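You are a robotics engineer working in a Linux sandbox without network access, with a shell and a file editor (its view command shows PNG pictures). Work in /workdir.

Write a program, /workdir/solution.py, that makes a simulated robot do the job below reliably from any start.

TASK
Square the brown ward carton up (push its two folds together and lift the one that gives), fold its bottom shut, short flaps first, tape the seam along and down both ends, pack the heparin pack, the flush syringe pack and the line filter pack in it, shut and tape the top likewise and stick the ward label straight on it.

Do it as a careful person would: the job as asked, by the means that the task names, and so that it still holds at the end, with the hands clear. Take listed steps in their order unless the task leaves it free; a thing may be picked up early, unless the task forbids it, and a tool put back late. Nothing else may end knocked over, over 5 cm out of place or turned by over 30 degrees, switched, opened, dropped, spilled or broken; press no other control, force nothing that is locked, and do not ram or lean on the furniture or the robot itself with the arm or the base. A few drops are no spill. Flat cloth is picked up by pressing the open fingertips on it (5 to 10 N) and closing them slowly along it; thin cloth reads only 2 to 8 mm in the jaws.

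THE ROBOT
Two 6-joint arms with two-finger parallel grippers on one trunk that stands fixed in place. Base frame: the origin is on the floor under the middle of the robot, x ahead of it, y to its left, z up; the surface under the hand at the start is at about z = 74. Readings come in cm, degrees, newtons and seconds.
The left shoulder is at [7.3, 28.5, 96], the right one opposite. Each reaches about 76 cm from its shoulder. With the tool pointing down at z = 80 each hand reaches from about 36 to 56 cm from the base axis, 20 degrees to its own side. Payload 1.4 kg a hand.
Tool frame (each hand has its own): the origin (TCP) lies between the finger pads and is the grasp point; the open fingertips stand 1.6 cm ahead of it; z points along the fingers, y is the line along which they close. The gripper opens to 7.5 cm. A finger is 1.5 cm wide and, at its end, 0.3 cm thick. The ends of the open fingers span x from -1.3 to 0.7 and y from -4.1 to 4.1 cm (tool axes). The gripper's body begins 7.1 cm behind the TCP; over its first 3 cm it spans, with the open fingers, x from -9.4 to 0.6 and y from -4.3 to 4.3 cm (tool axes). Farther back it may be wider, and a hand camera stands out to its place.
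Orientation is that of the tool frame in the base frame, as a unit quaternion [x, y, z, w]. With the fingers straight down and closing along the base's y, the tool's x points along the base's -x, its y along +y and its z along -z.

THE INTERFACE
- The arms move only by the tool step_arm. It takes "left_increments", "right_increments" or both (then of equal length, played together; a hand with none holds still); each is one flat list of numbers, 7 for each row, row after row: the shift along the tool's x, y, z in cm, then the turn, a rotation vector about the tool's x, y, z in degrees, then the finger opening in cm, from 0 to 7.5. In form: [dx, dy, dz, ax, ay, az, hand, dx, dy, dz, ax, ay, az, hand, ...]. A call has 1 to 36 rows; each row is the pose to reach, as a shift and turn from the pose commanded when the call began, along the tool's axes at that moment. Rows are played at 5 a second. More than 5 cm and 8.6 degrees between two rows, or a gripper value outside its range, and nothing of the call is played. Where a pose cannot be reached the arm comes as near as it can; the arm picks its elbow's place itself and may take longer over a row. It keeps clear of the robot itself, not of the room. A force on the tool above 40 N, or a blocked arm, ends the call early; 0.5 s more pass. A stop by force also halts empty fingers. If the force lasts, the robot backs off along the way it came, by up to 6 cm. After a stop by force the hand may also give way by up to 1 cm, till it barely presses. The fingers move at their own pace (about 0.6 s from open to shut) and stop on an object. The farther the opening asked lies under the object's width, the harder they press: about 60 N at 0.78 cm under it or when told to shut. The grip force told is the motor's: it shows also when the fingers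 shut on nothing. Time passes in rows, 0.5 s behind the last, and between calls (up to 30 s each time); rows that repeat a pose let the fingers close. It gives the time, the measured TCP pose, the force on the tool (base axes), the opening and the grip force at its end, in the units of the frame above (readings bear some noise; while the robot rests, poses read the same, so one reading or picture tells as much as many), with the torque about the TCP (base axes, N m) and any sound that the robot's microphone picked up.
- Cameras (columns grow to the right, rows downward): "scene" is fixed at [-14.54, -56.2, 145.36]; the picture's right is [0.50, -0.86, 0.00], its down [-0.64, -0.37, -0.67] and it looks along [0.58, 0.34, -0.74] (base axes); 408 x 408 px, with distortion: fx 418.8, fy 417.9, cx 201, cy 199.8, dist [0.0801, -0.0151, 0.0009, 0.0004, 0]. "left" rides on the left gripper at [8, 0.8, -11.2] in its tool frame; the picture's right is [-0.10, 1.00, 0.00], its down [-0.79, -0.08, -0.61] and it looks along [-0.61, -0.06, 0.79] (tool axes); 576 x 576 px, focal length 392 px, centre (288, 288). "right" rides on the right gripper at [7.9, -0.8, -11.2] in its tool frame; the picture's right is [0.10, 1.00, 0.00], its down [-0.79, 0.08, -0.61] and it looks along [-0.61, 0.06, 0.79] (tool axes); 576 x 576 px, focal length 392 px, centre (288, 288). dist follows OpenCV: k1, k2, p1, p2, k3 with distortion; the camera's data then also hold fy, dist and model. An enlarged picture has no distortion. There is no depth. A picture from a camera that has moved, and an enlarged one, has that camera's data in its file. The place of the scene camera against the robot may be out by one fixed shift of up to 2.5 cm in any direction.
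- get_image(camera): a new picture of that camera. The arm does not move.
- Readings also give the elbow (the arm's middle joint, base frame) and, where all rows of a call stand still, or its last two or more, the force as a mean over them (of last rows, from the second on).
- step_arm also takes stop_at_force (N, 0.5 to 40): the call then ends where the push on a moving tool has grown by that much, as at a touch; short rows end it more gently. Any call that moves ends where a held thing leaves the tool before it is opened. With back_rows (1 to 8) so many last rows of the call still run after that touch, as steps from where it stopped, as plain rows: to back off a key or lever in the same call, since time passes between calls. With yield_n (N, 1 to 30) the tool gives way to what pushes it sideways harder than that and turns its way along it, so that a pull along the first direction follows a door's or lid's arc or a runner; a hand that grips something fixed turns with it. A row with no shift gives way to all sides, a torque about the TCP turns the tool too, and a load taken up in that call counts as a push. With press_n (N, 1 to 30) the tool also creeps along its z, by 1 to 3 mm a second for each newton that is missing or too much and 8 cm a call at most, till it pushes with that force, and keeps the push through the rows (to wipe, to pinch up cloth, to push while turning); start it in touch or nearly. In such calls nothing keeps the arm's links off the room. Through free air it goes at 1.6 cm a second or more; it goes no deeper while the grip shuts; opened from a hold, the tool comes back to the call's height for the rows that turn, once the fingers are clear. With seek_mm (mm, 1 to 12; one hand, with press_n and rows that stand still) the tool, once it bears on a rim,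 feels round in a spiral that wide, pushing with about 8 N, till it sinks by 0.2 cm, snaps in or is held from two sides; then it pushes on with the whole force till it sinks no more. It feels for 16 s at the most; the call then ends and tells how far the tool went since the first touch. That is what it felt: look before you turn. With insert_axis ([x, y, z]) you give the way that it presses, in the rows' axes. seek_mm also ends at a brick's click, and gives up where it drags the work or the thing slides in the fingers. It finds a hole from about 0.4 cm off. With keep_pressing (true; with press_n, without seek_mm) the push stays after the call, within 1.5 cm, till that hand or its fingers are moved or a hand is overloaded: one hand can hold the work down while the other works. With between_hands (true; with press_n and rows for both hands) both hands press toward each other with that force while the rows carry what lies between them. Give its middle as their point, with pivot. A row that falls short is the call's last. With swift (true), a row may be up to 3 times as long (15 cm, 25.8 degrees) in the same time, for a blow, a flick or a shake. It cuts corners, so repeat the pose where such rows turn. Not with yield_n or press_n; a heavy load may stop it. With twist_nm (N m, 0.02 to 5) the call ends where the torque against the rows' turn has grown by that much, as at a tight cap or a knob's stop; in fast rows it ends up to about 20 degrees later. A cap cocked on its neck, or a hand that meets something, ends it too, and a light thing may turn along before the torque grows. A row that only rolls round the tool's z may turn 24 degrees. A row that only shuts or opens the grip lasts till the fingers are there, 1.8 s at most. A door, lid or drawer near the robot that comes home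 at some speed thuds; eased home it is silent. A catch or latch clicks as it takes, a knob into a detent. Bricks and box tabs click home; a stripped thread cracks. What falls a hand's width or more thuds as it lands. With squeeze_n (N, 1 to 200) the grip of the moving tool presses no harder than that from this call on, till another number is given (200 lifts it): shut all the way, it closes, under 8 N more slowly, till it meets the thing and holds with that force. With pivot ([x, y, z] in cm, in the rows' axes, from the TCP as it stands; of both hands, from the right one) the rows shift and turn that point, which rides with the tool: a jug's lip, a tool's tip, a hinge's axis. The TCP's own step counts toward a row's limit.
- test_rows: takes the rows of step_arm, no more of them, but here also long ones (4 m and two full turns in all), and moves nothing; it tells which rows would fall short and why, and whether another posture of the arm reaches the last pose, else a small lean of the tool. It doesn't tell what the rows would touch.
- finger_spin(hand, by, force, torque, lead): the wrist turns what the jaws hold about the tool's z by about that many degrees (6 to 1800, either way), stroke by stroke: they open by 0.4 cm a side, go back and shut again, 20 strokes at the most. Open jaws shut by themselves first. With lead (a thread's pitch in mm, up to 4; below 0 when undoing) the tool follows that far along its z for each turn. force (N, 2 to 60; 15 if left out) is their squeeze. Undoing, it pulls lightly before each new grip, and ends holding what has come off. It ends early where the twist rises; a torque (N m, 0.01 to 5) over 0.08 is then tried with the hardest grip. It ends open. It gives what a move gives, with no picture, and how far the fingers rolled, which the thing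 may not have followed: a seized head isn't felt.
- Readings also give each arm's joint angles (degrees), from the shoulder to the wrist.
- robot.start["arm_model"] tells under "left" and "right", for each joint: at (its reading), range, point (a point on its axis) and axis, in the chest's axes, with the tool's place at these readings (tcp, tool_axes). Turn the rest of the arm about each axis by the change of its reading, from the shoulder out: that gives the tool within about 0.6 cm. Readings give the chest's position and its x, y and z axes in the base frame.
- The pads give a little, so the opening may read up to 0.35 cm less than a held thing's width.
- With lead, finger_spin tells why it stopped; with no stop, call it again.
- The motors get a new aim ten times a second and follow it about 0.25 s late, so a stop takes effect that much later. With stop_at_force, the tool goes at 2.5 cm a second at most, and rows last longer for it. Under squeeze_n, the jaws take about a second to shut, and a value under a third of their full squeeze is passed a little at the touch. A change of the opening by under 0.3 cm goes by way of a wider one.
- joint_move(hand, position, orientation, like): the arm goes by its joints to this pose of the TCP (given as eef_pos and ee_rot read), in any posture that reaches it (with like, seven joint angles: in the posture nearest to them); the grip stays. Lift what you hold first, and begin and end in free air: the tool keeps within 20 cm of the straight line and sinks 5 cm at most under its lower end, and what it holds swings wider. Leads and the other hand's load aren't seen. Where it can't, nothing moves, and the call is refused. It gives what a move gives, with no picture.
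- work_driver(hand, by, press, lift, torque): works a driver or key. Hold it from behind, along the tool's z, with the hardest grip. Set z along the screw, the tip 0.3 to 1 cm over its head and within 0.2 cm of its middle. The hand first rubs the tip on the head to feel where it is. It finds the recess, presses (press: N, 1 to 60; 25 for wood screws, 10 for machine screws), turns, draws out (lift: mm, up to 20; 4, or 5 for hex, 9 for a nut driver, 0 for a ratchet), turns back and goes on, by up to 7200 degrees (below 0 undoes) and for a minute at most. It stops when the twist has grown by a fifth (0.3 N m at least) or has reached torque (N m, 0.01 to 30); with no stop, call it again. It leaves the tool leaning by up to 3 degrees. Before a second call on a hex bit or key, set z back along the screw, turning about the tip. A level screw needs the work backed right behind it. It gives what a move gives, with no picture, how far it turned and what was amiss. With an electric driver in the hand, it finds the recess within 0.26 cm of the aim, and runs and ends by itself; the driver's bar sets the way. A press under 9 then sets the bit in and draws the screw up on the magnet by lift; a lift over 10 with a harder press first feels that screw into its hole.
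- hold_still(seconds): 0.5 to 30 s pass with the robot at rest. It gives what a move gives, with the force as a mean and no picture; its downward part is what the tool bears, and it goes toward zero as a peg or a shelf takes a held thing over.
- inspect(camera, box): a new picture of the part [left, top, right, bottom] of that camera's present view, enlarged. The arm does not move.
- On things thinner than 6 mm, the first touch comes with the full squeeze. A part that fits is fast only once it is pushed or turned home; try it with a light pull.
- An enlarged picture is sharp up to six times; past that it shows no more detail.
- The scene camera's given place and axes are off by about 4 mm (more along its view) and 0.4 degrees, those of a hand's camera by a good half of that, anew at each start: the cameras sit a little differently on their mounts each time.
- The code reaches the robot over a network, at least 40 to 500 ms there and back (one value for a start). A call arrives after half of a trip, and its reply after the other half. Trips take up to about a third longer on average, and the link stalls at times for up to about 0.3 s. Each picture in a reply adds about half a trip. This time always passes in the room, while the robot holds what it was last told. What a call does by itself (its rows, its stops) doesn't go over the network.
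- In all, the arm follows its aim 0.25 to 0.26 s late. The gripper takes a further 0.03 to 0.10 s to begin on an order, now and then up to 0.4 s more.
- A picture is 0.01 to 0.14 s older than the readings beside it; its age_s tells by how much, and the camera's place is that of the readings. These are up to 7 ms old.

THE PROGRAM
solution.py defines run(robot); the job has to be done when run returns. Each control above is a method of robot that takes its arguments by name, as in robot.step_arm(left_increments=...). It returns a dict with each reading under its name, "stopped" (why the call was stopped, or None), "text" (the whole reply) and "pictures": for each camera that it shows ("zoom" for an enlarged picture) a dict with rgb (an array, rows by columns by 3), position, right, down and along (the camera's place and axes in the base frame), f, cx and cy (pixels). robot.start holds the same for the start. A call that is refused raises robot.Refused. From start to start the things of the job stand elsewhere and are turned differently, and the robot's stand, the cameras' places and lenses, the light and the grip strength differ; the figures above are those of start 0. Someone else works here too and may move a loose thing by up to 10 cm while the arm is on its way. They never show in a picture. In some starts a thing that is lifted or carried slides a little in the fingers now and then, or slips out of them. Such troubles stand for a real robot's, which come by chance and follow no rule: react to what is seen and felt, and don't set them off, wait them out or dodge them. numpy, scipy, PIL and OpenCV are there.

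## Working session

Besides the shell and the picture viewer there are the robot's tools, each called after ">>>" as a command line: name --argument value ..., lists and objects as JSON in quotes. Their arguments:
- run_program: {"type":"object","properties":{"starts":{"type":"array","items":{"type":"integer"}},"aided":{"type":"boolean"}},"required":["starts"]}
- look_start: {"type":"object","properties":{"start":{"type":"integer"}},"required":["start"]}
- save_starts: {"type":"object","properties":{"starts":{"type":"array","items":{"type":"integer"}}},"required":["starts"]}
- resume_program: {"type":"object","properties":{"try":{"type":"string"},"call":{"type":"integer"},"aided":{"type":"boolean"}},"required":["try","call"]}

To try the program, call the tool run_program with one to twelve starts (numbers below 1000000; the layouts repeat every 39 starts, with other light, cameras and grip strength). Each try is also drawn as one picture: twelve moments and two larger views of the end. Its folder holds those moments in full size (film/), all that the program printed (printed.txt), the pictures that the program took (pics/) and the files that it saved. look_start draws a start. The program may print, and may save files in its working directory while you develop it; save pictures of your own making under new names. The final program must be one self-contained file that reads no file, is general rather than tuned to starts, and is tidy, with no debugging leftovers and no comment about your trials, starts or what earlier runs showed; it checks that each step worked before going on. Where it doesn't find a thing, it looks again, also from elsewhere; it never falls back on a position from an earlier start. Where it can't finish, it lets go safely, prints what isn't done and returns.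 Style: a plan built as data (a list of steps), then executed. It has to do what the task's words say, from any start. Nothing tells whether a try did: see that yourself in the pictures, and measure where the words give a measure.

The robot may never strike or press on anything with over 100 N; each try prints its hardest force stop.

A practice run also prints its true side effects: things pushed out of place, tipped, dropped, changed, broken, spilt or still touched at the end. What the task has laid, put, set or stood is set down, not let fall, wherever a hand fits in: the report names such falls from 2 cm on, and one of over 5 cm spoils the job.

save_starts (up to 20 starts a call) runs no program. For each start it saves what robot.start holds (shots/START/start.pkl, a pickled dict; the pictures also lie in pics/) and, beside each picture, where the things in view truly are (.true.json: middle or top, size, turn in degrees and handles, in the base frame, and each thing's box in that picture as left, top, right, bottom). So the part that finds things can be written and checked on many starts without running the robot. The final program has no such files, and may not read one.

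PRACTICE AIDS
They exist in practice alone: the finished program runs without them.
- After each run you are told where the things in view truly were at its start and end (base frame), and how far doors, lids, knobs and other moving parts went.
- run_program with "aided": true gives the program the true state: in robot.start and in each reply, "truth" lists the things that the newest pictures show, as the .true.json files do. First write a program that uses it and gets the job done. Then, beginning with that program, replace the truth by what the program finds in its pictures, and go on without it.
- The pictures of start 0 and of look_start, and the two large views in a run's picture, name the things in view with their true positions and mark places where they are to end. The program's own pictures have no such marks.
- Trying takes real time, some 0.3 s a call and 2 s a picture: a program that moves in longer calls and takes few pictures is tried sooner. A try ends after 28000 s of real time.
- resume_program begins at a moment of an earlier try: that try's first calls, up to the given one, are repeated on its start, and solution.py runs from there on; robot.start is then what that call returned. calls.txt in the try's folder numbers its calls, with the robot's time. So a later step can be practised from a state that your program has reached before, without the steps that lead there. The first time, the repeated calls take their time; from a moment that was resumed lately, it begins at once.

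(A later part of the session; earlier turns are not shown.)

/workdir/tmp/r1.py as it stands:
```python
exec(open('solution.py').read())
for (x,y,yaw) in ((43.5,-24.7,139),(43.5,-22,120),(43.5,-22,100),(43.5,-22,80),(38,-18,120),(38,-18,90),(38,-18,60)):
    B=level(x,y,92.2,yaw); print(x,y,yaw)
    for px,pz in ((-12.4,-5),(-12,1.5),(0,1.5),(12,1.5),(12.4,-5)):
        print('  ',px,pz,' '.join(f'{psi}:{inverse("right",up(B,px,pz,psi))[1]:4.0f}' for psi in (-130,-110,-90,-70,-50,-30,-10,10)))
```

```bash
cd /workdir; wc -l src/*.py dev/*.py; cat src/l_pack.py; cat dev/r1.py dev/x1.py dev/resume.sh dev/mk.sh
```

```text
   258 src/a_geometry.py
   179 src/b_driver.py
   156 src/c_room.py
   245 src/d_vision.py
   204 src/e_things.py
   164 src/f_scene.py
    97 src/g_slide.py
   228 src/h_square.py
   143 src/i_fold.py
   245 src/j_tape.py
    69 src/k_turn.py
   102 src/l_pack.py
    45 dev/dry.py
    67 dev/fake.py
    86 dev/harness.py
    24 dev/p1.py
     3 dev/r1.py
     5 dev/r2.py
     6 dev/v3.py
    20 dev/v4.py
     3 dev/x1.py
    16 dev/x2.py
  2365 total


# ---------------------------------------------------------------- packing

FLOOR, PACK_SQUEEZE = 0.75, 25
# The hand's way down into the carton, in its frame: x (toward the camera), y, z, the hand's lean toward its camera and toward the robot.
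OUTER_ROW = [(-0.8, -2, 15.5, 8, 14), (-0.8, -2.2, 1, 8, 14), (-2.5, -2.8, -2.8, 12, 15), (-2.8, -3.6, -6.5, 12, 15)]
INNER_ROW = [(-0.8, 0, 15.5, 8, 12), (-0.8, 0.8, 1, 8, 2), (-2.5, 1.7, -2.8, 12, 0), (-2.8, 2.4, -6.9, 12, 0)]
# For each pack: that way, and toward which end of the carton the camera stands out.
BERTHS = {'heparin pack': (OUTER_ROW, -1), 'flush syringe pack': (INNER_ROW, 1), 'line filter pack': (OUTER_ROW, 1)}
PACK_GRIPS = [(abs(lean - 12) * 0.02 + abs(cant) * 0.025, (end, lean, cant)) for end in (1, -1) for lean in (0, 12, 24, 34) for cant in range(-18, 19, 9)]


def pack_grip(name, end, lean, cant):
    """A grip toward one end of a pack, with the hand leaning toward its camera and canted sideways."""
    length, _, height = PACKS[name][1]
    return Pose([min(2.1, 7.5 - length / 2) * end, 0, height - 0.7], turn(Z * 90 * (1 - end)) @ turn(X * cant) @ turn(Y * lean) @ axes(-Z, x=X))


class Packer(Carrier):
    def choose_pack_site(self):
        """The carton is drawn in toward the right arm, which can then reach down into it, and the packs find room behind it."""
        fixed = Obstacles({**TRUNK, **self.things}, ('carton',))

        def cost(place):
            body = carried(foot(place), BODY)
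            room = min(fixed.nearest(np.vstack([body, carried(foot(place), TURN_ROOM)]))[0], self.desk.margin(body[:, :3]).min() + 2)
            left, right = np.hypot(*(foot(place).at(X * 11) - shoulder('left'))[:2]), np.hypot(*(foot(place).p - shoulder('right'))[:2])
            return max(0, 1 - room) * 2 + max(0, left - 58) * 0.8 + abs(right - 30.5) * 0.3 + abs(place[2] - 100) * 0.05

        self.pack_site = min((self.turn_site + shift for shift in product(range(-10, 3), range(-8, 5), (-12, -6, 0, 6))), key=cost)
        print('   pack site', self.pack_site, round(cost(self.pack_site), 1))  #dev

    def best_grip(self, name, frame):
        return self.best('right', PACK_GRIPS, lambda choice: self.grip_keys(frame, pack_grip(name, *choice)),
                         opening=OPEN, skip=(name, 'table', 'arm'), enough=1.5)[1:3]

    def fetch_pack(self, name):
        for _ in range(6):
            self.shift_until(name, lambda frame, slack: self.best_grip(name, frame)[1] > 0.5 + 0.7 * slack)
            self.rest('left')
            (end, lean, cant), _ = self.best_grip(name, foot(self.places[name]))
            grip = pack_grip(name, end, lean, cant)
            print('   grip', name, self.places[name], end, lean, cant, round(_, 1))  #dev
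            if self.hover(name, grip, OPEN) and self.take(name, grip, OPEN, PACKS[name][1][1], 5, PACK_SQUEEZE):
                self.hold = pack_grip(name, 1, lean, 0)
                self.load['right'] = carried(self.hold.inverse(), BALLS[name])
                return
        raise Trouble('the %s could not be taken' % name)

    def way_in(self, name):
        keys, end = BERTHS[name]
        keys = [self.carton.frame @ Pose([x * end, y, z], turn(X * -cant) @ turn(Z * 90 * (1 - end)) @ turn(Y * lean) @ axes(-Z, x=X))
                for x, y, z, lean, cant in keys]
        return keys[:1] + [one.toward(two, (k + 1) / count) for one, two, count in zip(keys, keys[1:], (7, 3, 2)) for k in range(count)]

    def see_carton(self, name):
        """Fits the carton to what both hands see, the right one from over it. Returns how far it was from the expected place."""
        before, held = self.carton.values, parts_of(name, self.pose('right') @ self.hold.inverse())[0][1]
        views = self.look('right') + self.watch('left', self.carton.frame.at(0, 0, -1), 44, 55)
        fit = self.fit_carton([view.without([Box(held.pose, held.size + 3)]) for view in views], self.carton, 2)
        if fit.count > 50 and fit.match > 0.65:
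            self.learn(fit)
            self.stand(Carton(fit.values, self.carton.height))
        else:
            self.find_carton()
        return np.linalg.norm((self.carton.values - before)[:3] / (1, 1, 5))

    def lower(self, name):
        """Takes the pack down into the carton step by step and lets it go there. False, if the hand was held up on the way."""
        way = self.way_in(name)
        self.arrive('right', way[0])
        for k, pose in enumerate(way):
            # In a light grip the pack turns flat as it meets the floor.
            landing = k >= len(way) - 3
            self.move('right', pose, speed=0.7, squeeze_n=5 if landing else PACK_SQUEEZE)
            print(' ', self.carton.frame.R.T @ (self.pose('right').p - pose.p), end='')  #dev
            if self.pose('right').p[2] > pose.p[2] + 0.9 + landing:
                self.move('right', *way[k::-1], speed=2, squeeze_n=PACK_SQUEEZE)
                return False
        peek(self, 'lowered', self.width('right'), self.reading['right_finger_force'], cams=('right',))  #dev
        self.grip('right', PACKS[name][1][1] + 1.2)
        print('   opened', self.width('right'))  #dev
        self.load['right'] = EMPTY
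        self.move('right', way[-1] @ Pose(Z * -2.5), *way[-3::-1], speed=2)
        return True

    def lies_packed(self, name):
        views = self.look('right')
        colour, height = MARKS[name]
        print('   packed', [(self.carton.frame.local(spot).round(1), round(area, 1)) for spot, area in blobs(views, colour, height + FLOOR)[:3]], {k: (self.carton.frame.local(t['centre']).round(1), round(wrap(t['yaw'] - self.carton.frame.yaw, 180)), t['tilt']) for k, t in LOG['T'].items() if k == name})  #dev
        return True

    def pack(self, name):
        self.straighten('pack_site')
        self.fetch_pack(name)
        for _ in range(4):
            self.arrive('right', self.way_in(name)[0])
            if self.see_carton(name) < 2 and self.lower(name):
                break
            raise Trouble('x')  #dev
        self.lies_packed(name)
STEPS_DEV=[('survey',),('make_room',),('take_flap',),('square',),('stage_gun',),('fold_short_flaps',149),('fold_long_flaps',),('tape',),('straighten','turn_site'),('turn_over',),
 ('choose_pack_site',),*[('pack',n) for n in PACKS],('straighten','turn_site'),('fold_short_flaps',145),('fold_long_flaps',),('tape',)]
def run(robot): drive(Job(robot),STEPS_DEV)
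STEPS_DEV=[('survey',),('make_room',),('take_flap',),('square',),('stage_gun',),('fold_short_flaps',149),('fold_long_flaps',),('tape',),('straighten','turn_site'),('turn_over',),
 ('choose_pack_site',),*[('pack',n) for n in PACKS]]
def run(robot): drive(Job(robot),STEPS_DEV)
#!/bin/bash
# usage: resume.sh RUNDIR STEPINDEX devfile [INDEX in devfile]; builds solution.py that goes on with that step
cd /workdir; F=$(ls $1/state_*_$2.pkl); N=$(basename $F | cut -d_ -f2); N=$((10#$N))
echo "RESUME=($N,${4:-$2},'$(base64 -w0 $F)')" > tmp/res.py; dev/mk.sh $3 tmp/res.py; echo "call $N"
#!/bin/bash
cd /workdir; cat src/*.py dev/harness.py "$@" > solution.py; python3 -m py_compile solution.py
```

```bash
cd /workdir; cat src/a_geometry.py src/b_driver.py src/c_room.py
```

```text
import re
from contextlib import suppress
from copy import copy
from functools import lru_cache
from itertools import product

import cv2
import numpy as np
from scipy.linalg import block_diag
from scipy.spatial.distance import cdist

# ---------------------------------------------------------------- geometry (cm, degrees, newtons)

X, Y, Z = np.eye(3)
ZERO = np.zeros(3)
TABLE = 74.0


def unit(v):
    v = np.asarray(v, float)
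    return v / np.linalg.norm(v)


def cross(a, b):
    return np.array([a[1] * b[2] - a[2] * b[1], a[2] * b[0] - a[0] * b[2], a[0] * b[1] - a[1] * b[0]])


def sin(deg):
    return np.sin(np.radians(deg))


def cos(deg):
    return np.cos(np.radians(deg))


def wrap(deg, period=360):
    return (deg + period / 2) % period - period / 2


def bearing(v):
    return np.degrees(np.arctan2(v[1], v[0]))


def heading(azimuth, elevation=0):
    return np.array([cos(azimuth) * cos(elevation), sin(azimuth) * cos(elevation), sin(elevation)])


def turn(vector):
    """Rotation matrix of a rotation vector."""
    return cv2.Rodrigues(np.radians(np.asarray(vector, float)))[0]


def turn_vector(R):
    return np.degrees(cv2.Rodrigues(np.ascontiguousarray(R))[0].ravel())


def axes(z, x=None, y=None):
    """A frame with this z axis, and its x or y axis as near as can be to the given one."""
    z = unit(z)
    if x is None:
        x = cross(y, z)
    x = unit(x - z * np.dot(x, z))
    return np.column_stack([x, cross(z, x), z])


class Pose:
    def __init__(self, p=ZERO, R=np.eye(3)):
        self.p, self.R = np.array(p, float), np.array(R, float)

    def __matmul__(self, other):
        return Pose(self.at(other.p), self.R @ other.R)

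    def __add__(self, shift):
        return Pose(self.p + shift, self.R)

    def __sub__(self, shift):
        return Pose(self.p - shift, self.R)

    def at(self, *points):
        """Local points in the outer frame."""
        return np.asarray(points[0] if len(points) == 1 else points, float) @ self.R.T + self.p

    def local(self, points):
        return (np.asarray(points, float) - self.p) @ self.R

    def inverse(self):
        return Pose(-self.p @ self.R, self.R.T)

    def turned(self, vector, about):
        R = turn(vector)
        return Pose(about + R @ (self.p - about), R @ self.R)

    def toward(self, other, share):
        return Pose(self.p + (other.p - self.p) * share, self.R @ turn(turn_vector(self.R.T @ other.R) * share))

    def gap(self, other):
        return np.linalg.norm(other.p - self.p), np.linalg.norm(turn_vector(self.R.T @ other.R))

    @property
    def yaw(self):
        return bearing(self.R[:, 0])


def level(x, y, z, yaw):
    return Pose([x, y, z], turn(Z * yaw))


def placing(point, R, at):
    """The pose with axes R whose local point 'at' lies on the given point."""
    return Pose(point - R @ at, R)


# ---------------------------------------------------------------- the arms

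SIDE = {'left': 1, 'right': -1}
OTHER = {'left': 'right', 'right': 'left'}
LIMITS = np.array([[-148, 173], [-88, 118], [2, 175], [-88, 88], [2, 178], [-118, 118]], float)
STIFFNESS = np.array([400, 400, 300, 14, 14, 10.0])
FLANGE = np.array([[0, 0, 1], [0, 1, 0], [-1, 0, 0]], float)
OPEN = 7.5
TIP = np.array([-0.3, 0, 1.6])


def shoulder(hand):
    return np.array([6, 30 * SIDE[hand], 96.0])


def forward(hand, q):
    """The tool's pose, and the places of shoulder, elbow, both wrist joints and the motor that stands out from the second."""
    s = SIDE[hand]
    R = turn(Z * -s * q[0])
    joints = [shoulder(hand) + R @ [2, 0, 0]]
    for angle, link in ((q[1], [0, 0, 26.4]), (q[2] - 90, [24.5, 0, 6]), (q[3], [7.4, 0, 0])):
        R = R @ turn(Y * angle)
        joints.append(joints[-1] + R @ link)
    motor, R = joints[-1] + R[:, 2] * 7, R @ turn(Z * s * (q[4] - 90)) @ turn(X * -s * q[5])
    return Pose(joints[-1] + R @ [16.63, 0, -4.4], R @ FLANGE), joints + [motor]


def inverse(hand, pose):
    """Joint angles for a pose, and how many degrees they keep from their ends (below 0: out of reach)."""
    s, upper, fore = SIDE[hand], 26.4, 25.22
    w = pose.at(-4.4, 0, -16.63) - shoulder(hand)
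    azimuth = bearing(w)
    R = turn(Z * -azimuth) @ pose.R @ FLANGE.T
    yaw = np.degrees(np.arcsin(np.clip(R[1, 0], -1, 1)))
    pitch = (bearing([R[0, 0], -R[2, 0]]) + 90) % 360 - 90
    R = turn(Z * -yaw) @ turn(Y * -pitch) @ R
    out, up = np.hypot(w[0], w[1]) - 2 - 7.4 * cos(pitch), w[2] + 7.4 * sin(pitch)
    span = np.hypot(out, up)
    bend = np.degrees(np.arccos(np.clip((span ** 2 - upper ** 2 - fore ** 2) / (2 * upper * fore), -1, 1)))
    lean = bearing([up, out]) - bearing([upper + fore * cos(bend), fore * sin(bend)])
    q = np.array([-s * azimuth, lean, bend + 13.76, pitch - lean - bend + 76.24, 90 + s * yaw, -s * bearing(R[1:, 1])])
    return q, min((q - LIMITS[:, 0]).min(), (LIMITS[:, 1] - q).min(), 8 * (upper + fore - span))


def jacobian(hand, q):
    """Shift and turn of the tool for one degree of each joint."""
    here = forward(hand, q)[0]
    moved = [forward(hand, q + step)[0] for step in np.eye(6) * 0.05]
    return np.array([np.r_[m.p - here.p, turn_vector(m.R @ here.R.T)] for m in moved]).T / 0.05


def pushing(hand, pose, force, at=TIP, twist=ZERO):
    """The pose to command so that the soft arm, standing at 'pose', pushes with this force at a point of the tool."""
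    q = inverse(hand, pose)[0]
    torque = jacobian(hand, q).T @ np.r_[np.asarray(force) * 0.573, cross(pose.R @ at, force) * 0.01 + twist]
    return forward(hand, q + np.degrees(torque / STIFFNESS))[0]


@lru_cache(64)
def hand_balls(opening):
    """Balls (x, y, z, radius) in the tool frame that fill fingers, gripper and camera."""
    finger = [(-0.3, 0.15, 1.4, 0.2), (0.2, 0.3, 0, 0.4), (-1.2, 0.3, 0, 0.4), (0.1, 0.5, -2.7, 0.5), (-3, 0.6, -1.8, 0.6),
              (-5.2, 0.5, -3.2, 0.5), (-3, 1, -4, 1), (0, 0.6, -5.6, 0.6), (-8.8, 0.6, -6, 0.6), (-4.4, 1.1, -5.6, 1.2)]
    balls = [(x, s * (opening / 2 + y), z, r) for x, y, z, r in finger for s in (1, -1)]
    balls += [(x, y, -8.6, 1.6) for x in (-7.9, -4.4, -0.9) for y in (-2.8, 0, 2.8)]
    return np.array(balls + [(-4.4, 0, -12.5, 3.3), (2, 0, -11.8, 1.2), (5, 0, -11.8, 1.2), (8.7, 0, -12, 2)])


def carried(pose, balls):
    return np.column_stack([pose.at(balls[:, :3]), balls[:, 3]])


def arm_balls(hand, pose, opening, q=None):
    """Balls in the base frame that fill the hand and the arm."""
    root, elbow, pitch, yaw, motor = forward(hand, inverse(hand, pose)[0] if q is None else q)[1]
    links = [(*motor, 3.3), (*(motor + yaw) / 2, 3.2), (*yaw, 3.9), (*pitch, 4)] + [(*(pitch + (elbow - pitch) * share), 3.5) for share in (0.25, 0.5, 0.75, 1)]
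    links += [(*(root + (elbow - root) * share), 4.5) for share in (0.55, 0.78)]
    return np.vstack([carried(pose, hand_balls(opening)), links])


def between(one, other):
    return (cdist(one[:, :3], other[:, :3]) - one[:, None, 3] - other[None, :, 3]).min()


CUBE = np.array([[x, y, z] for x in (-0.5, 0.5) for y in (-0.5, 0.5) for z in (-0.5, 0.5)])


class Box:
    def __init__(self, pose, size):
        self.pose, self.size = pose, np.array(size, float)

    def corners(self):
        return self.pose.at(CUBE * self.size)

    def hides(self, eye, points):
        """Which of the points lie behind the box as seen from the eye."""
        start = self.pose.local(eye)
        ray = self.pose.local(points) - start + 1e-9
        one, two = (-self.size / 2 - start) / ray, (self.size / 2 - start) / ray
        enters, leaves = np.minimum(one, two).max(axis=1), np.maximum(one, two).min(axis=1)
        return (enters < leaves) & (leaves > 0) & (enters < 1 - 0.6 / np.linalg.norm(ray, axis=1))

    def balls(self, step=3):
        """Balls that roughly fill the box."""
        radius = min(self.size.min(), step) / 2
        ticks = [np.linspace(radius - side / 2, side / 2 - radius, 1 + int(np.ceil((side - 2 * radius) / step))) for side in self.size]
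        return carried(self.pose, np.array([(*point, radius) for point in product(*ticks)]))


class Drum(Box):
    """A cylinder about the z axis."""
    RING = np.array([[cos(a) / 2, sin(a) / 2, z] for a in range(0, 360, 15) for z in (-0.5, 0.5)])

    def corners(self):
        return self.pose.at(self.RING * self.size)

    def balls(self, step=3):
        radius = min(self.size.min(), step) / 2
        return carried(self.pose, np.insert(self.RING[::3] * (self.size - 2 * radius), 3, radius, axis=1))


class Obstacles:
    """Named boxes, to measure the distance to."""

    def __init__(self, boxes, skip=()):
        self.names = [name for name in boxes if not any(word in name for word in skip)]
        self.R = np.array([boxes[name].pose.R for name in self.names])
        self.p = np.array([boxes[name].pose.p for name in self.names])[:, None]
        self.half = np.array([boxes[name].size / 2 for name in self.names])[:, None]
        self.round = np.array([type(boxes[name]) is Drum for name in self.names])

    def gaps(self, balls):
        """The distance from each box to each ball."""
        local = np.abs((balls[:, :3] - self.p) @ self.R)
        local[self.round, :, :2] = np.linalg.norm(local[self.round, :, :2], axis=2, keepdims=True) * [1, 0]
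        beyond = local - self.half
        return np.linalg.norm(np.maximum(beyond, 0), axis=2) + np.minimum(beyond.max(axis=2), 0) - balls[:, 3]

    def nearest(self, balls):
        return min(zip(self.gaps(balls).min(axis=1), self.names))


TRUNK = {'crossbar': Box(Pose([4.25, 0, 81.7]), (26.5, 88, 8.5)),
         'mast': Box(Pose([-3, 0, 120]), (10, 10, 80)),
         'left base': Box(Pose([6, 30, 91]), (12, 12, 16)),
         'right base': Box(Pose([6, -30, 91]), (12, 12, 16))}


# ---------------------------------------------------------------- moving the arms

class Trouble(Exception):
    """A step did not go as planned."""


class Slip(Trouble):
    """What was between the fingers has left them."""


def insist(move, *arguments, **options):
    """Repeats a move that was stopped only because what the fingers touched gave way."""
    for _ in range(3):
        with suppress(Slip):
            return move(*arguments, **options)
    return move(*arguments, **options)


class Calibration:
    """How far each arm truly stands from its readings: six joints, the camera's mount (turn, shift) and the arm's foot."""
    PART = {'left': slice(0, 15), 'right': slice(15, 30)}
    AT_FIRST = np.tile([1.5, 1, 1, 2.5, 2.5, 2.5] + [0.3] * 3 + [0.25] * 3 + [0.3] * 3, 2)
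    DRIFT = np.tile([0.06] * 3 + [0.15] * 3 + [0] * 6 + [0.04] * 3, 2)
    EACH_VIEW = np.array([0.35] * 3 + [0.15] * 3)

    def __init__(self):
        self.offset, self.doubt = np.zeros(30), np.diag(self.AT_FIRST ** 2)

    def true(self, hand, pose, sign=1):
        """The true pose for one that is read; with sign -1, the other way round."""
        offset, q = sign * self.offset[self.PART[hand]], inverse(hand, pose)[0]
        read, true = forward(hand, q)[0], forward(hand, q + offset[:6])[0]
        return Pose(pose.p + true.p - read.p + offset[12:], true.R @ read.R.T @ pose.R)

    def mount(self, hand, given):
        offset = self.offset[self.PART[hand]]
        return Pose(given.p + offset[9:12], turn(offset[6:9]) @ given.R)

    def slopes(self, hand, tool, camera):
        """How each offset turns a camera about the tool's point, and shifts it."""
        lever = np.radians([cross(axis, tool.p - camera.p) for axis in tool.R.T]).T
        none, slopes = np.zeros((3, 3)), np.zeros((6, 30))
        slopes[:, self.PART[hand]] = np.hstack([np.roll(jacobian(hand, inverse(hand, tool)[0]), 3, axis=0),
                                                np.block([[tool.R, none, none], [lever, tool.R, np.eye(3)]])])
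        return slopes


class Arms:
    """Plays paths of (pose, opening) on the robot and keeps track of what was commanded. All poses are true ones."""

    def __init__(self, robot):
        self.robot, self.reading, self.calibration = robot, robot.start, Calibration()
        self.sent = {hand: self.read(hand) for hand in SIDE}
        self.command, self.lag = dict(self.sent), {hand: Pose() for hand in SIDE}
        self.opening = {hand: min(OPEN, self.width(hand) + 0.1) for hand in SIDE}

    def read(self, hand):
        return Pose(self.reading[hand + '_eef_pos'], forward(hand, np.delete(self.reading[hand + '_joint angles'], 2))[0].R)

    def pose(self, hand):
        return self.calibration.true(hand, self.read(hand))

    def width(self, hand):
        return self.reading[hand + '_gripper_width']

    def call(self, name, **arguments):
        reply = getattr(self.robot, name)(**arguments)
        if 'left_eef_pos' in reply:
            self.reading = reply
        return reply

    def for_motors(self, hand, pose):
        lag = self.lag[hand]
        pose = self.calibration.true(hand, Pose(pose.p + lag.p, lag.R @ pose.R), -1)
        q, margin = inverse(hand, pose)
        if margin < -12:
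            raise Trouble('the %s hand does not reach that far' % hand)
        return pose if margin > 1 else forward(hand, np.clip(q, LIMITS[:, 0] + 1, LIMITS[:, 1] - 1))[0]

    def take_stock(self, hand):
        """Works out anew which true pose the motors have been sent to."""
        pose, lag = self.calibration.true(hand, self.sent[hand]), self.lag[hand]
        self.command[hand] = Pose(pose.p - lag.p, lag.R.T @ pose.R)

    def rows(self, paths):
        """The paths for the motors, at equal length and in steps that one row can take; short ones where the arms are close."""
        rows, last = {hand: [] for hand in paths}, dict(self.sent)
        for k in range(max(map(len, paths.values()))):
            step = {hand: path[min(k, len(path) - 1)] for hand, path in paths.items()}
            ahead = {**last, **{hand: self.for_motors(hand, pose) for hand, (pose, _) in step.items()}}
            close = between(*(arm_balls(hand, ahead[hand], OPEN) for hand in SIDE)) < 8
            count = 1 + int(max((np.array(last[hand].gap(ahead[hand])) / ((1.6, 5.2) if close else (4.7, 8.2))).max() for hand in step))
            for hand, (_, opening) in step.items():
                rows[hand] += [(last[hand].toward(ahead[hand], (n + 1) / count), opening) for n in range(count)]
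            last = ahead
        return rows

    def increments(self, hand, rows):
        sent = self.sent[hand]
        return [round(float(number), 4) for pose, opening in rows for number in (*sent.local(pose.p), *turn_vector(sent.R.T @ pose.R), opening)]

    def play(self, paths, **options):
        """Plays one path for each named hand, together. Returns what was said of it."""
        rows, text = self.rows(paths), ''
        for first in range(0, max(map(len, rows.values())), 36):
            parts = {hand: path[first:first + 36] for hand, path in rows.items()}
            reply = self.call('step_arm', **options, **{hand + '_increments': self.increments(hand, part) for hand, part in parts.items()})
            text += reply['text']
            short = [line for line in reply['text'].splitlines() if 'out of reach' in line]
            for hand, part in parts.items():
                self.sent[hand], self.opening[hand] = part[-1]
                if reply['stopped'] or any(line.startswith(hand) for line in short):
                    self.sent[hand], self.lag[hand] = self.read(hand), Pose()
                self.take_stock(hand)
            if reply['stopped'] or short:
                raise (Slip if 'left the tool' in reply['text'] else Trouble)(reply['stopped'] or short[0])
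        self.command.update({hand: path[-1][0] for hand, path in paths.items()})
        return text

    def line(self, hand, *goals, opening=None, speed=3.0, spin=7.0, rows=1):
        """A path of straight pieces from the commanded pose through the goals."""
        path, start = [], self.command[hand]
        opening = self.opening[hand] if opening is None else opening
        for goal in goals:
            length, angle = start.gap(goal)
            count = int(np.ceil(max(rows, length / speed, angle / spin)))
            path += [(start.toward(goal, (k + 1) / count), opening) for k in range(count)]
            start = goal
        return path

    def swing(self, hand, *goals, opening=None):
        """A path through the goals along which the joints turn evenly."""
        path, start = [], self.command[hand]
        opening = self.opening[hand] if opening is None else opening
        for goal in goals:
            q0, q1 = inverse(hand, start)[0], inverse(hand, goal)[0]
            count = 1
            while True:
                poses = [start] + [forward(hand, q0 + (q1 - q0) * k / count)[0] for k in range(1, count)] + [goal]
                worst = max(max(a.gap(b)[0] / 4.2, a.gap(b)[1] / 7.8) for a, b in zip(poses, poses[1:]))
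                if worst <= 1:
                    break
                if count > 150:
                    raise Trouble('no smooth way for the %s hand' % hand)
                count = int(np.ceil(count * worst))
            path += [(pose, opening) for pose in poses[1:]]
            start = goal
        return path

    def move(self, hand, *goals, opening=None, speed=3.0, spin=7.0, rows=1, **options):
        return self.play({hand: self.line(hand, *goals, opening=opening, speed=speed, spin=spin, rows=rows)}, **options)

    def grip(self, hand, opening, squeeze=200):
        self.play({hand: [(self.command[hand], opening)] * 4}, squeeze_n=squeeze)
        return self.width(hand)

    def settle(self, *hands, within=0.15, tries=2):
        """Takes out what the soft joints lag behind the command."""
        for _ in range(tries):
            if all(max(np.array(self.pose(hand).gap(self.command[hand])) / (1, 10)) < within for hand in hands):
                break
            for hand in hands:
                now, goal, lag = self.pose(hand), self.command[hand], self.lag[hand]
                self.lag[hand] = Pose(lag.p + goal.p - now.p, goal.R @ now.R.T @ lag.R)
            self.play({hand: self.line(hand, self.command[hand]) for hand in hands})

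    def touch(self, hand, pose, way, at=TIP):
        """Feels along the way for a surface that is expected at this pose. Returns how much farther on it lies."""
        before = (self.pose(hand).at(at) - pose.at(at)) @ way
        for depth in np.arange(0.2, 2.7, 0.4):
            self.move(hand, pose + way * depth, speed=0.5)
            reached = (self.pose(hand).at(at) - pose.at(at)) @ way
            print('   touch', round(depth, 1), round(reached, 2), end='')  #dev
            if reached < depth - 0.45 and reached < before + 0.15:
                return reached
            before = reached
        raise Trouble('the %s hand felt nothing where it should have touched' % hand)


# ---------------------------------------------------------------- keeping clear of things

def pointing(azimuth, pitch, roll=0):
    """Tool axes for fingers that point this far below the horizon; without roll the camera hangs under them."""
    return axes(heading(azimuth, -pitch), x=heading(azimuth, -pitch - 90)) @ turn(Z * roll)


def radial(hand, point):
    return bearing(point - shoulder(hand))


def post(hand, azimuth, reach, height, pitch, roll=0):
    return Pose(shoulder(hand) * [1, 1, 0] + heading(azimuth) * reach + Z * height, pointing(azimuth, pitch, roll))


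def postures(hand, point, swings, pitches, rolls=(0,), pitch=None):
    """Tool axes for work at a point, each with a cost for how far it is from the plainest."""
    pitch = np.mean(pitches) if pitch is None else pitch
    return [(abs(a) * 0.008 + abs(p - pitch) * 0.015 + abs(r) * 0.004, pointing(radial(hand, point) + a, p, r))
            for a, p, r in product(swings, pitches, rolls)]


REST = {'left': post('left', -38, 20, 98, 96), 'right': post('right', -60, 20, 98, 96)}
EMPTY = np.zeros((0, 4))


class Mover(Arms):
    """Chooses postures and ways that keep clear of the boxes in self.things."""

    def __init__(self, robot):
        super().__init__(robot)
        self.things, self.load = {}, {hand: EMPTY for hand in SIDE}

    def balls(self, hand, pose=None, opening=None, q=None):
        pose, opening = pose or self.command[hand], self.opening[hand] if opening is None else opening
        opening = self.width(hand) if len(self.load[hand]) else opening
        return np.vstack([arm_balls(hand, pose, opening, q), carried(pose, self.load[hand])])

    def gauge(self, hand, opening=None, skip=(), other=None, extra=(), apart=1):
        """A function that gives the least clearance (cm) of the arm at some poses, and what limits it.

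        Five degrees to a joint's end count as 1 cm, and so do 2.5 cm to the other arm beyond what they are to keep apart."""
        obstacles = Obstacles({**TRUNK, **self.things, **dict(extra), 'table': Box(Pose(Z * (TABLE - 10)), (400, 400, 20))}, skip)
        other = self.balls(OTHER[hand]) if other is None else other

        def room(poses, floor=-99):
            angles, least = [], (99, '')
            for pose in poses:
                q, margin = inverse(hand, pose)
                angles.append(q)
                least = min(least, (margin / 5, 'reach'))
                if least[0] <= floor:
                    return least
            for pose, q in zip(poses, angles):
                balls = self.balls(hand, pose, opening, q)
                least = min(least, obstacles.nearest(balls), (99 if 'arm' in skip else (between(balls, other) - apart) / 2.5, 'arm'))
                if least[0] <= floor:
                    break
            return least
        return room

    def best(self, hand, choices, poses, enough=2.5, **options):
        """Of (cost, choice) pairs the one whose poses have the most room for their cost: (score, choice, room, limit)."""
        best, gauge = (-99, None, -99, 'reach'), self.gauge(hand, **options)
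        for cost, choice in sorted(choices, key=lambda pair: pair[0]):
            if enough - cost <= best[0]:
                break
            room, limit = gauge(poses(choice), best[0] + cost)
            score = min(room, enough, 4 * room - 1.5) - cost
            if score > best[0]:
                best = score, choice, room, limit
        return best

    def too_close(self, hand, poses, opening):
        """Asks the robot about poses near the other arm. If it refuses them, returns the gap that they leave."""
        opening, other = self.opening[hand] if opening is None else opening, self.balls(OTHER[hand])
        gaps = [between(arm_balls(hand, pose, opening), other) for pose in poses]
        rows = [(self.for_motors(hand, pose), opening) for pose, gap in zip(poses, gaps) if gap < 9]
        if rows and 'other arm' in self.call('test_rows', **{hand + '_increments': self.increments(hand, rows[::1 + len(rows) // 36])})['text']:
            return max(min(gaps), 0.1)
        return None

    def choose(self, hand, choices, poses, **options):
        apart = 1
        for _ in range(6):
            _, choice, room, limit = self.best(hand, choices, poses, apart=apart, **options)
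            if room < 0.1:
                break
            refused = 'other' not in options and 'arm' not in options.get('skip', ()) and self.too_close(hand, poses(choice), options.get('opening'))
            if not refused:
                return choice
            apart = refused + 0.5
        raise Trouble('no room for the %s hand (%s)' % (hand, limit))

    def route(self, hand, goal, opening=None, skip=()):
        """A path to the goal that keeps clear of everything."""
        start, opening = self.command[hand], self.opening[hand] if opening is None else opening
        gauge = self.gauge(hand, opening, skip)
        ends = [(pose.p, gauge([pose])[0] - 0.3) for pose in (start, goal)]
        want = np.clip(min(room for _, room in ends), 1.2, 2.5)

        def clearance(poses, floor):
            """Near its ends a way may be as tight as they are."""
            least = 99
            for pose in poses:
                room = gauge([pose])[0]
                if room < min(there + 0.2 * max(0, np.linalg.norm(pose.p - end) - 2) for end, there in ends):
                    least = min(least, room)
                if least <= floor:
                    break
            return least

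        def raised(pose, up, back):
            return pose + (Z * up - pose.R[:, 2] * back)

        lifts = [(0, 0), (5, 0), (0, 6), (6, 6), (12, 0), (12, 8), (20, 6)]
        ways = [(sum(a) + sum(b), [raised(p, *lift) for p, lift in ((start, a), (goal, b)) if any(lift)]) for a in lifts for b in lifts]
        ways = [way for _, way in sorted(ways, key=lambda pair: pair[0])]
        middle = (inverse(hand, start)[0] + inverse(hand, goal)[0]) / 2
        spread = np.random.default_rng(0).normal(size=(150, 6)) * [20, 25, 25, 25, 20, 30]
        for k, q in enumerate(np.clip(middle + spread, LIMITS[:, 0] + 15, LIMITS[:, 1] - 15)):
            way = ways[k % 25]
            ways.append(way[:1] + [forward(hand, q)[0]] + way[1:])
        best, score = None, 0.3
        for way in ways:
            if clearance(way, score) <= score:
                continue
            try:
                path = self.swing(hand, *way, goal, opening=opening)
            except Trouble:
                continue
            room = clearance([pose for pose, _ in path], score)
            if room > score and not self.too_close(hand, [pose for pose, _ in path], opening):
                best, score = path, room
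            if score >= want:
                break
        if best is None:
            raise Trouble('no free way for the %s hand (%s)' % (hand, gauge([start, goal])[1]))
        return [(start, opening)] * (5 if opening < self.opening[hand] - 1 else 0) + best

    def travel(self, hand, goal, opening=None, skip=()):
        self.lag[hand] = Pose()
        self.take_stock(hand)
        if max(self.command[hand].gap(goal)) < 0.5 and opening in (None, self.opening[hand]):
            return
        self.play({hand: self.route(hand, goal, opening, skip)})

    def arrive(self, hand, goal, opening=None, skip=()):
        self.travel(hand, goal, opening, skip)
        self.settle(hand)

    def rest(self, *hands):
        for hand in hands:
            self.travel(hand, REST[hand])
```

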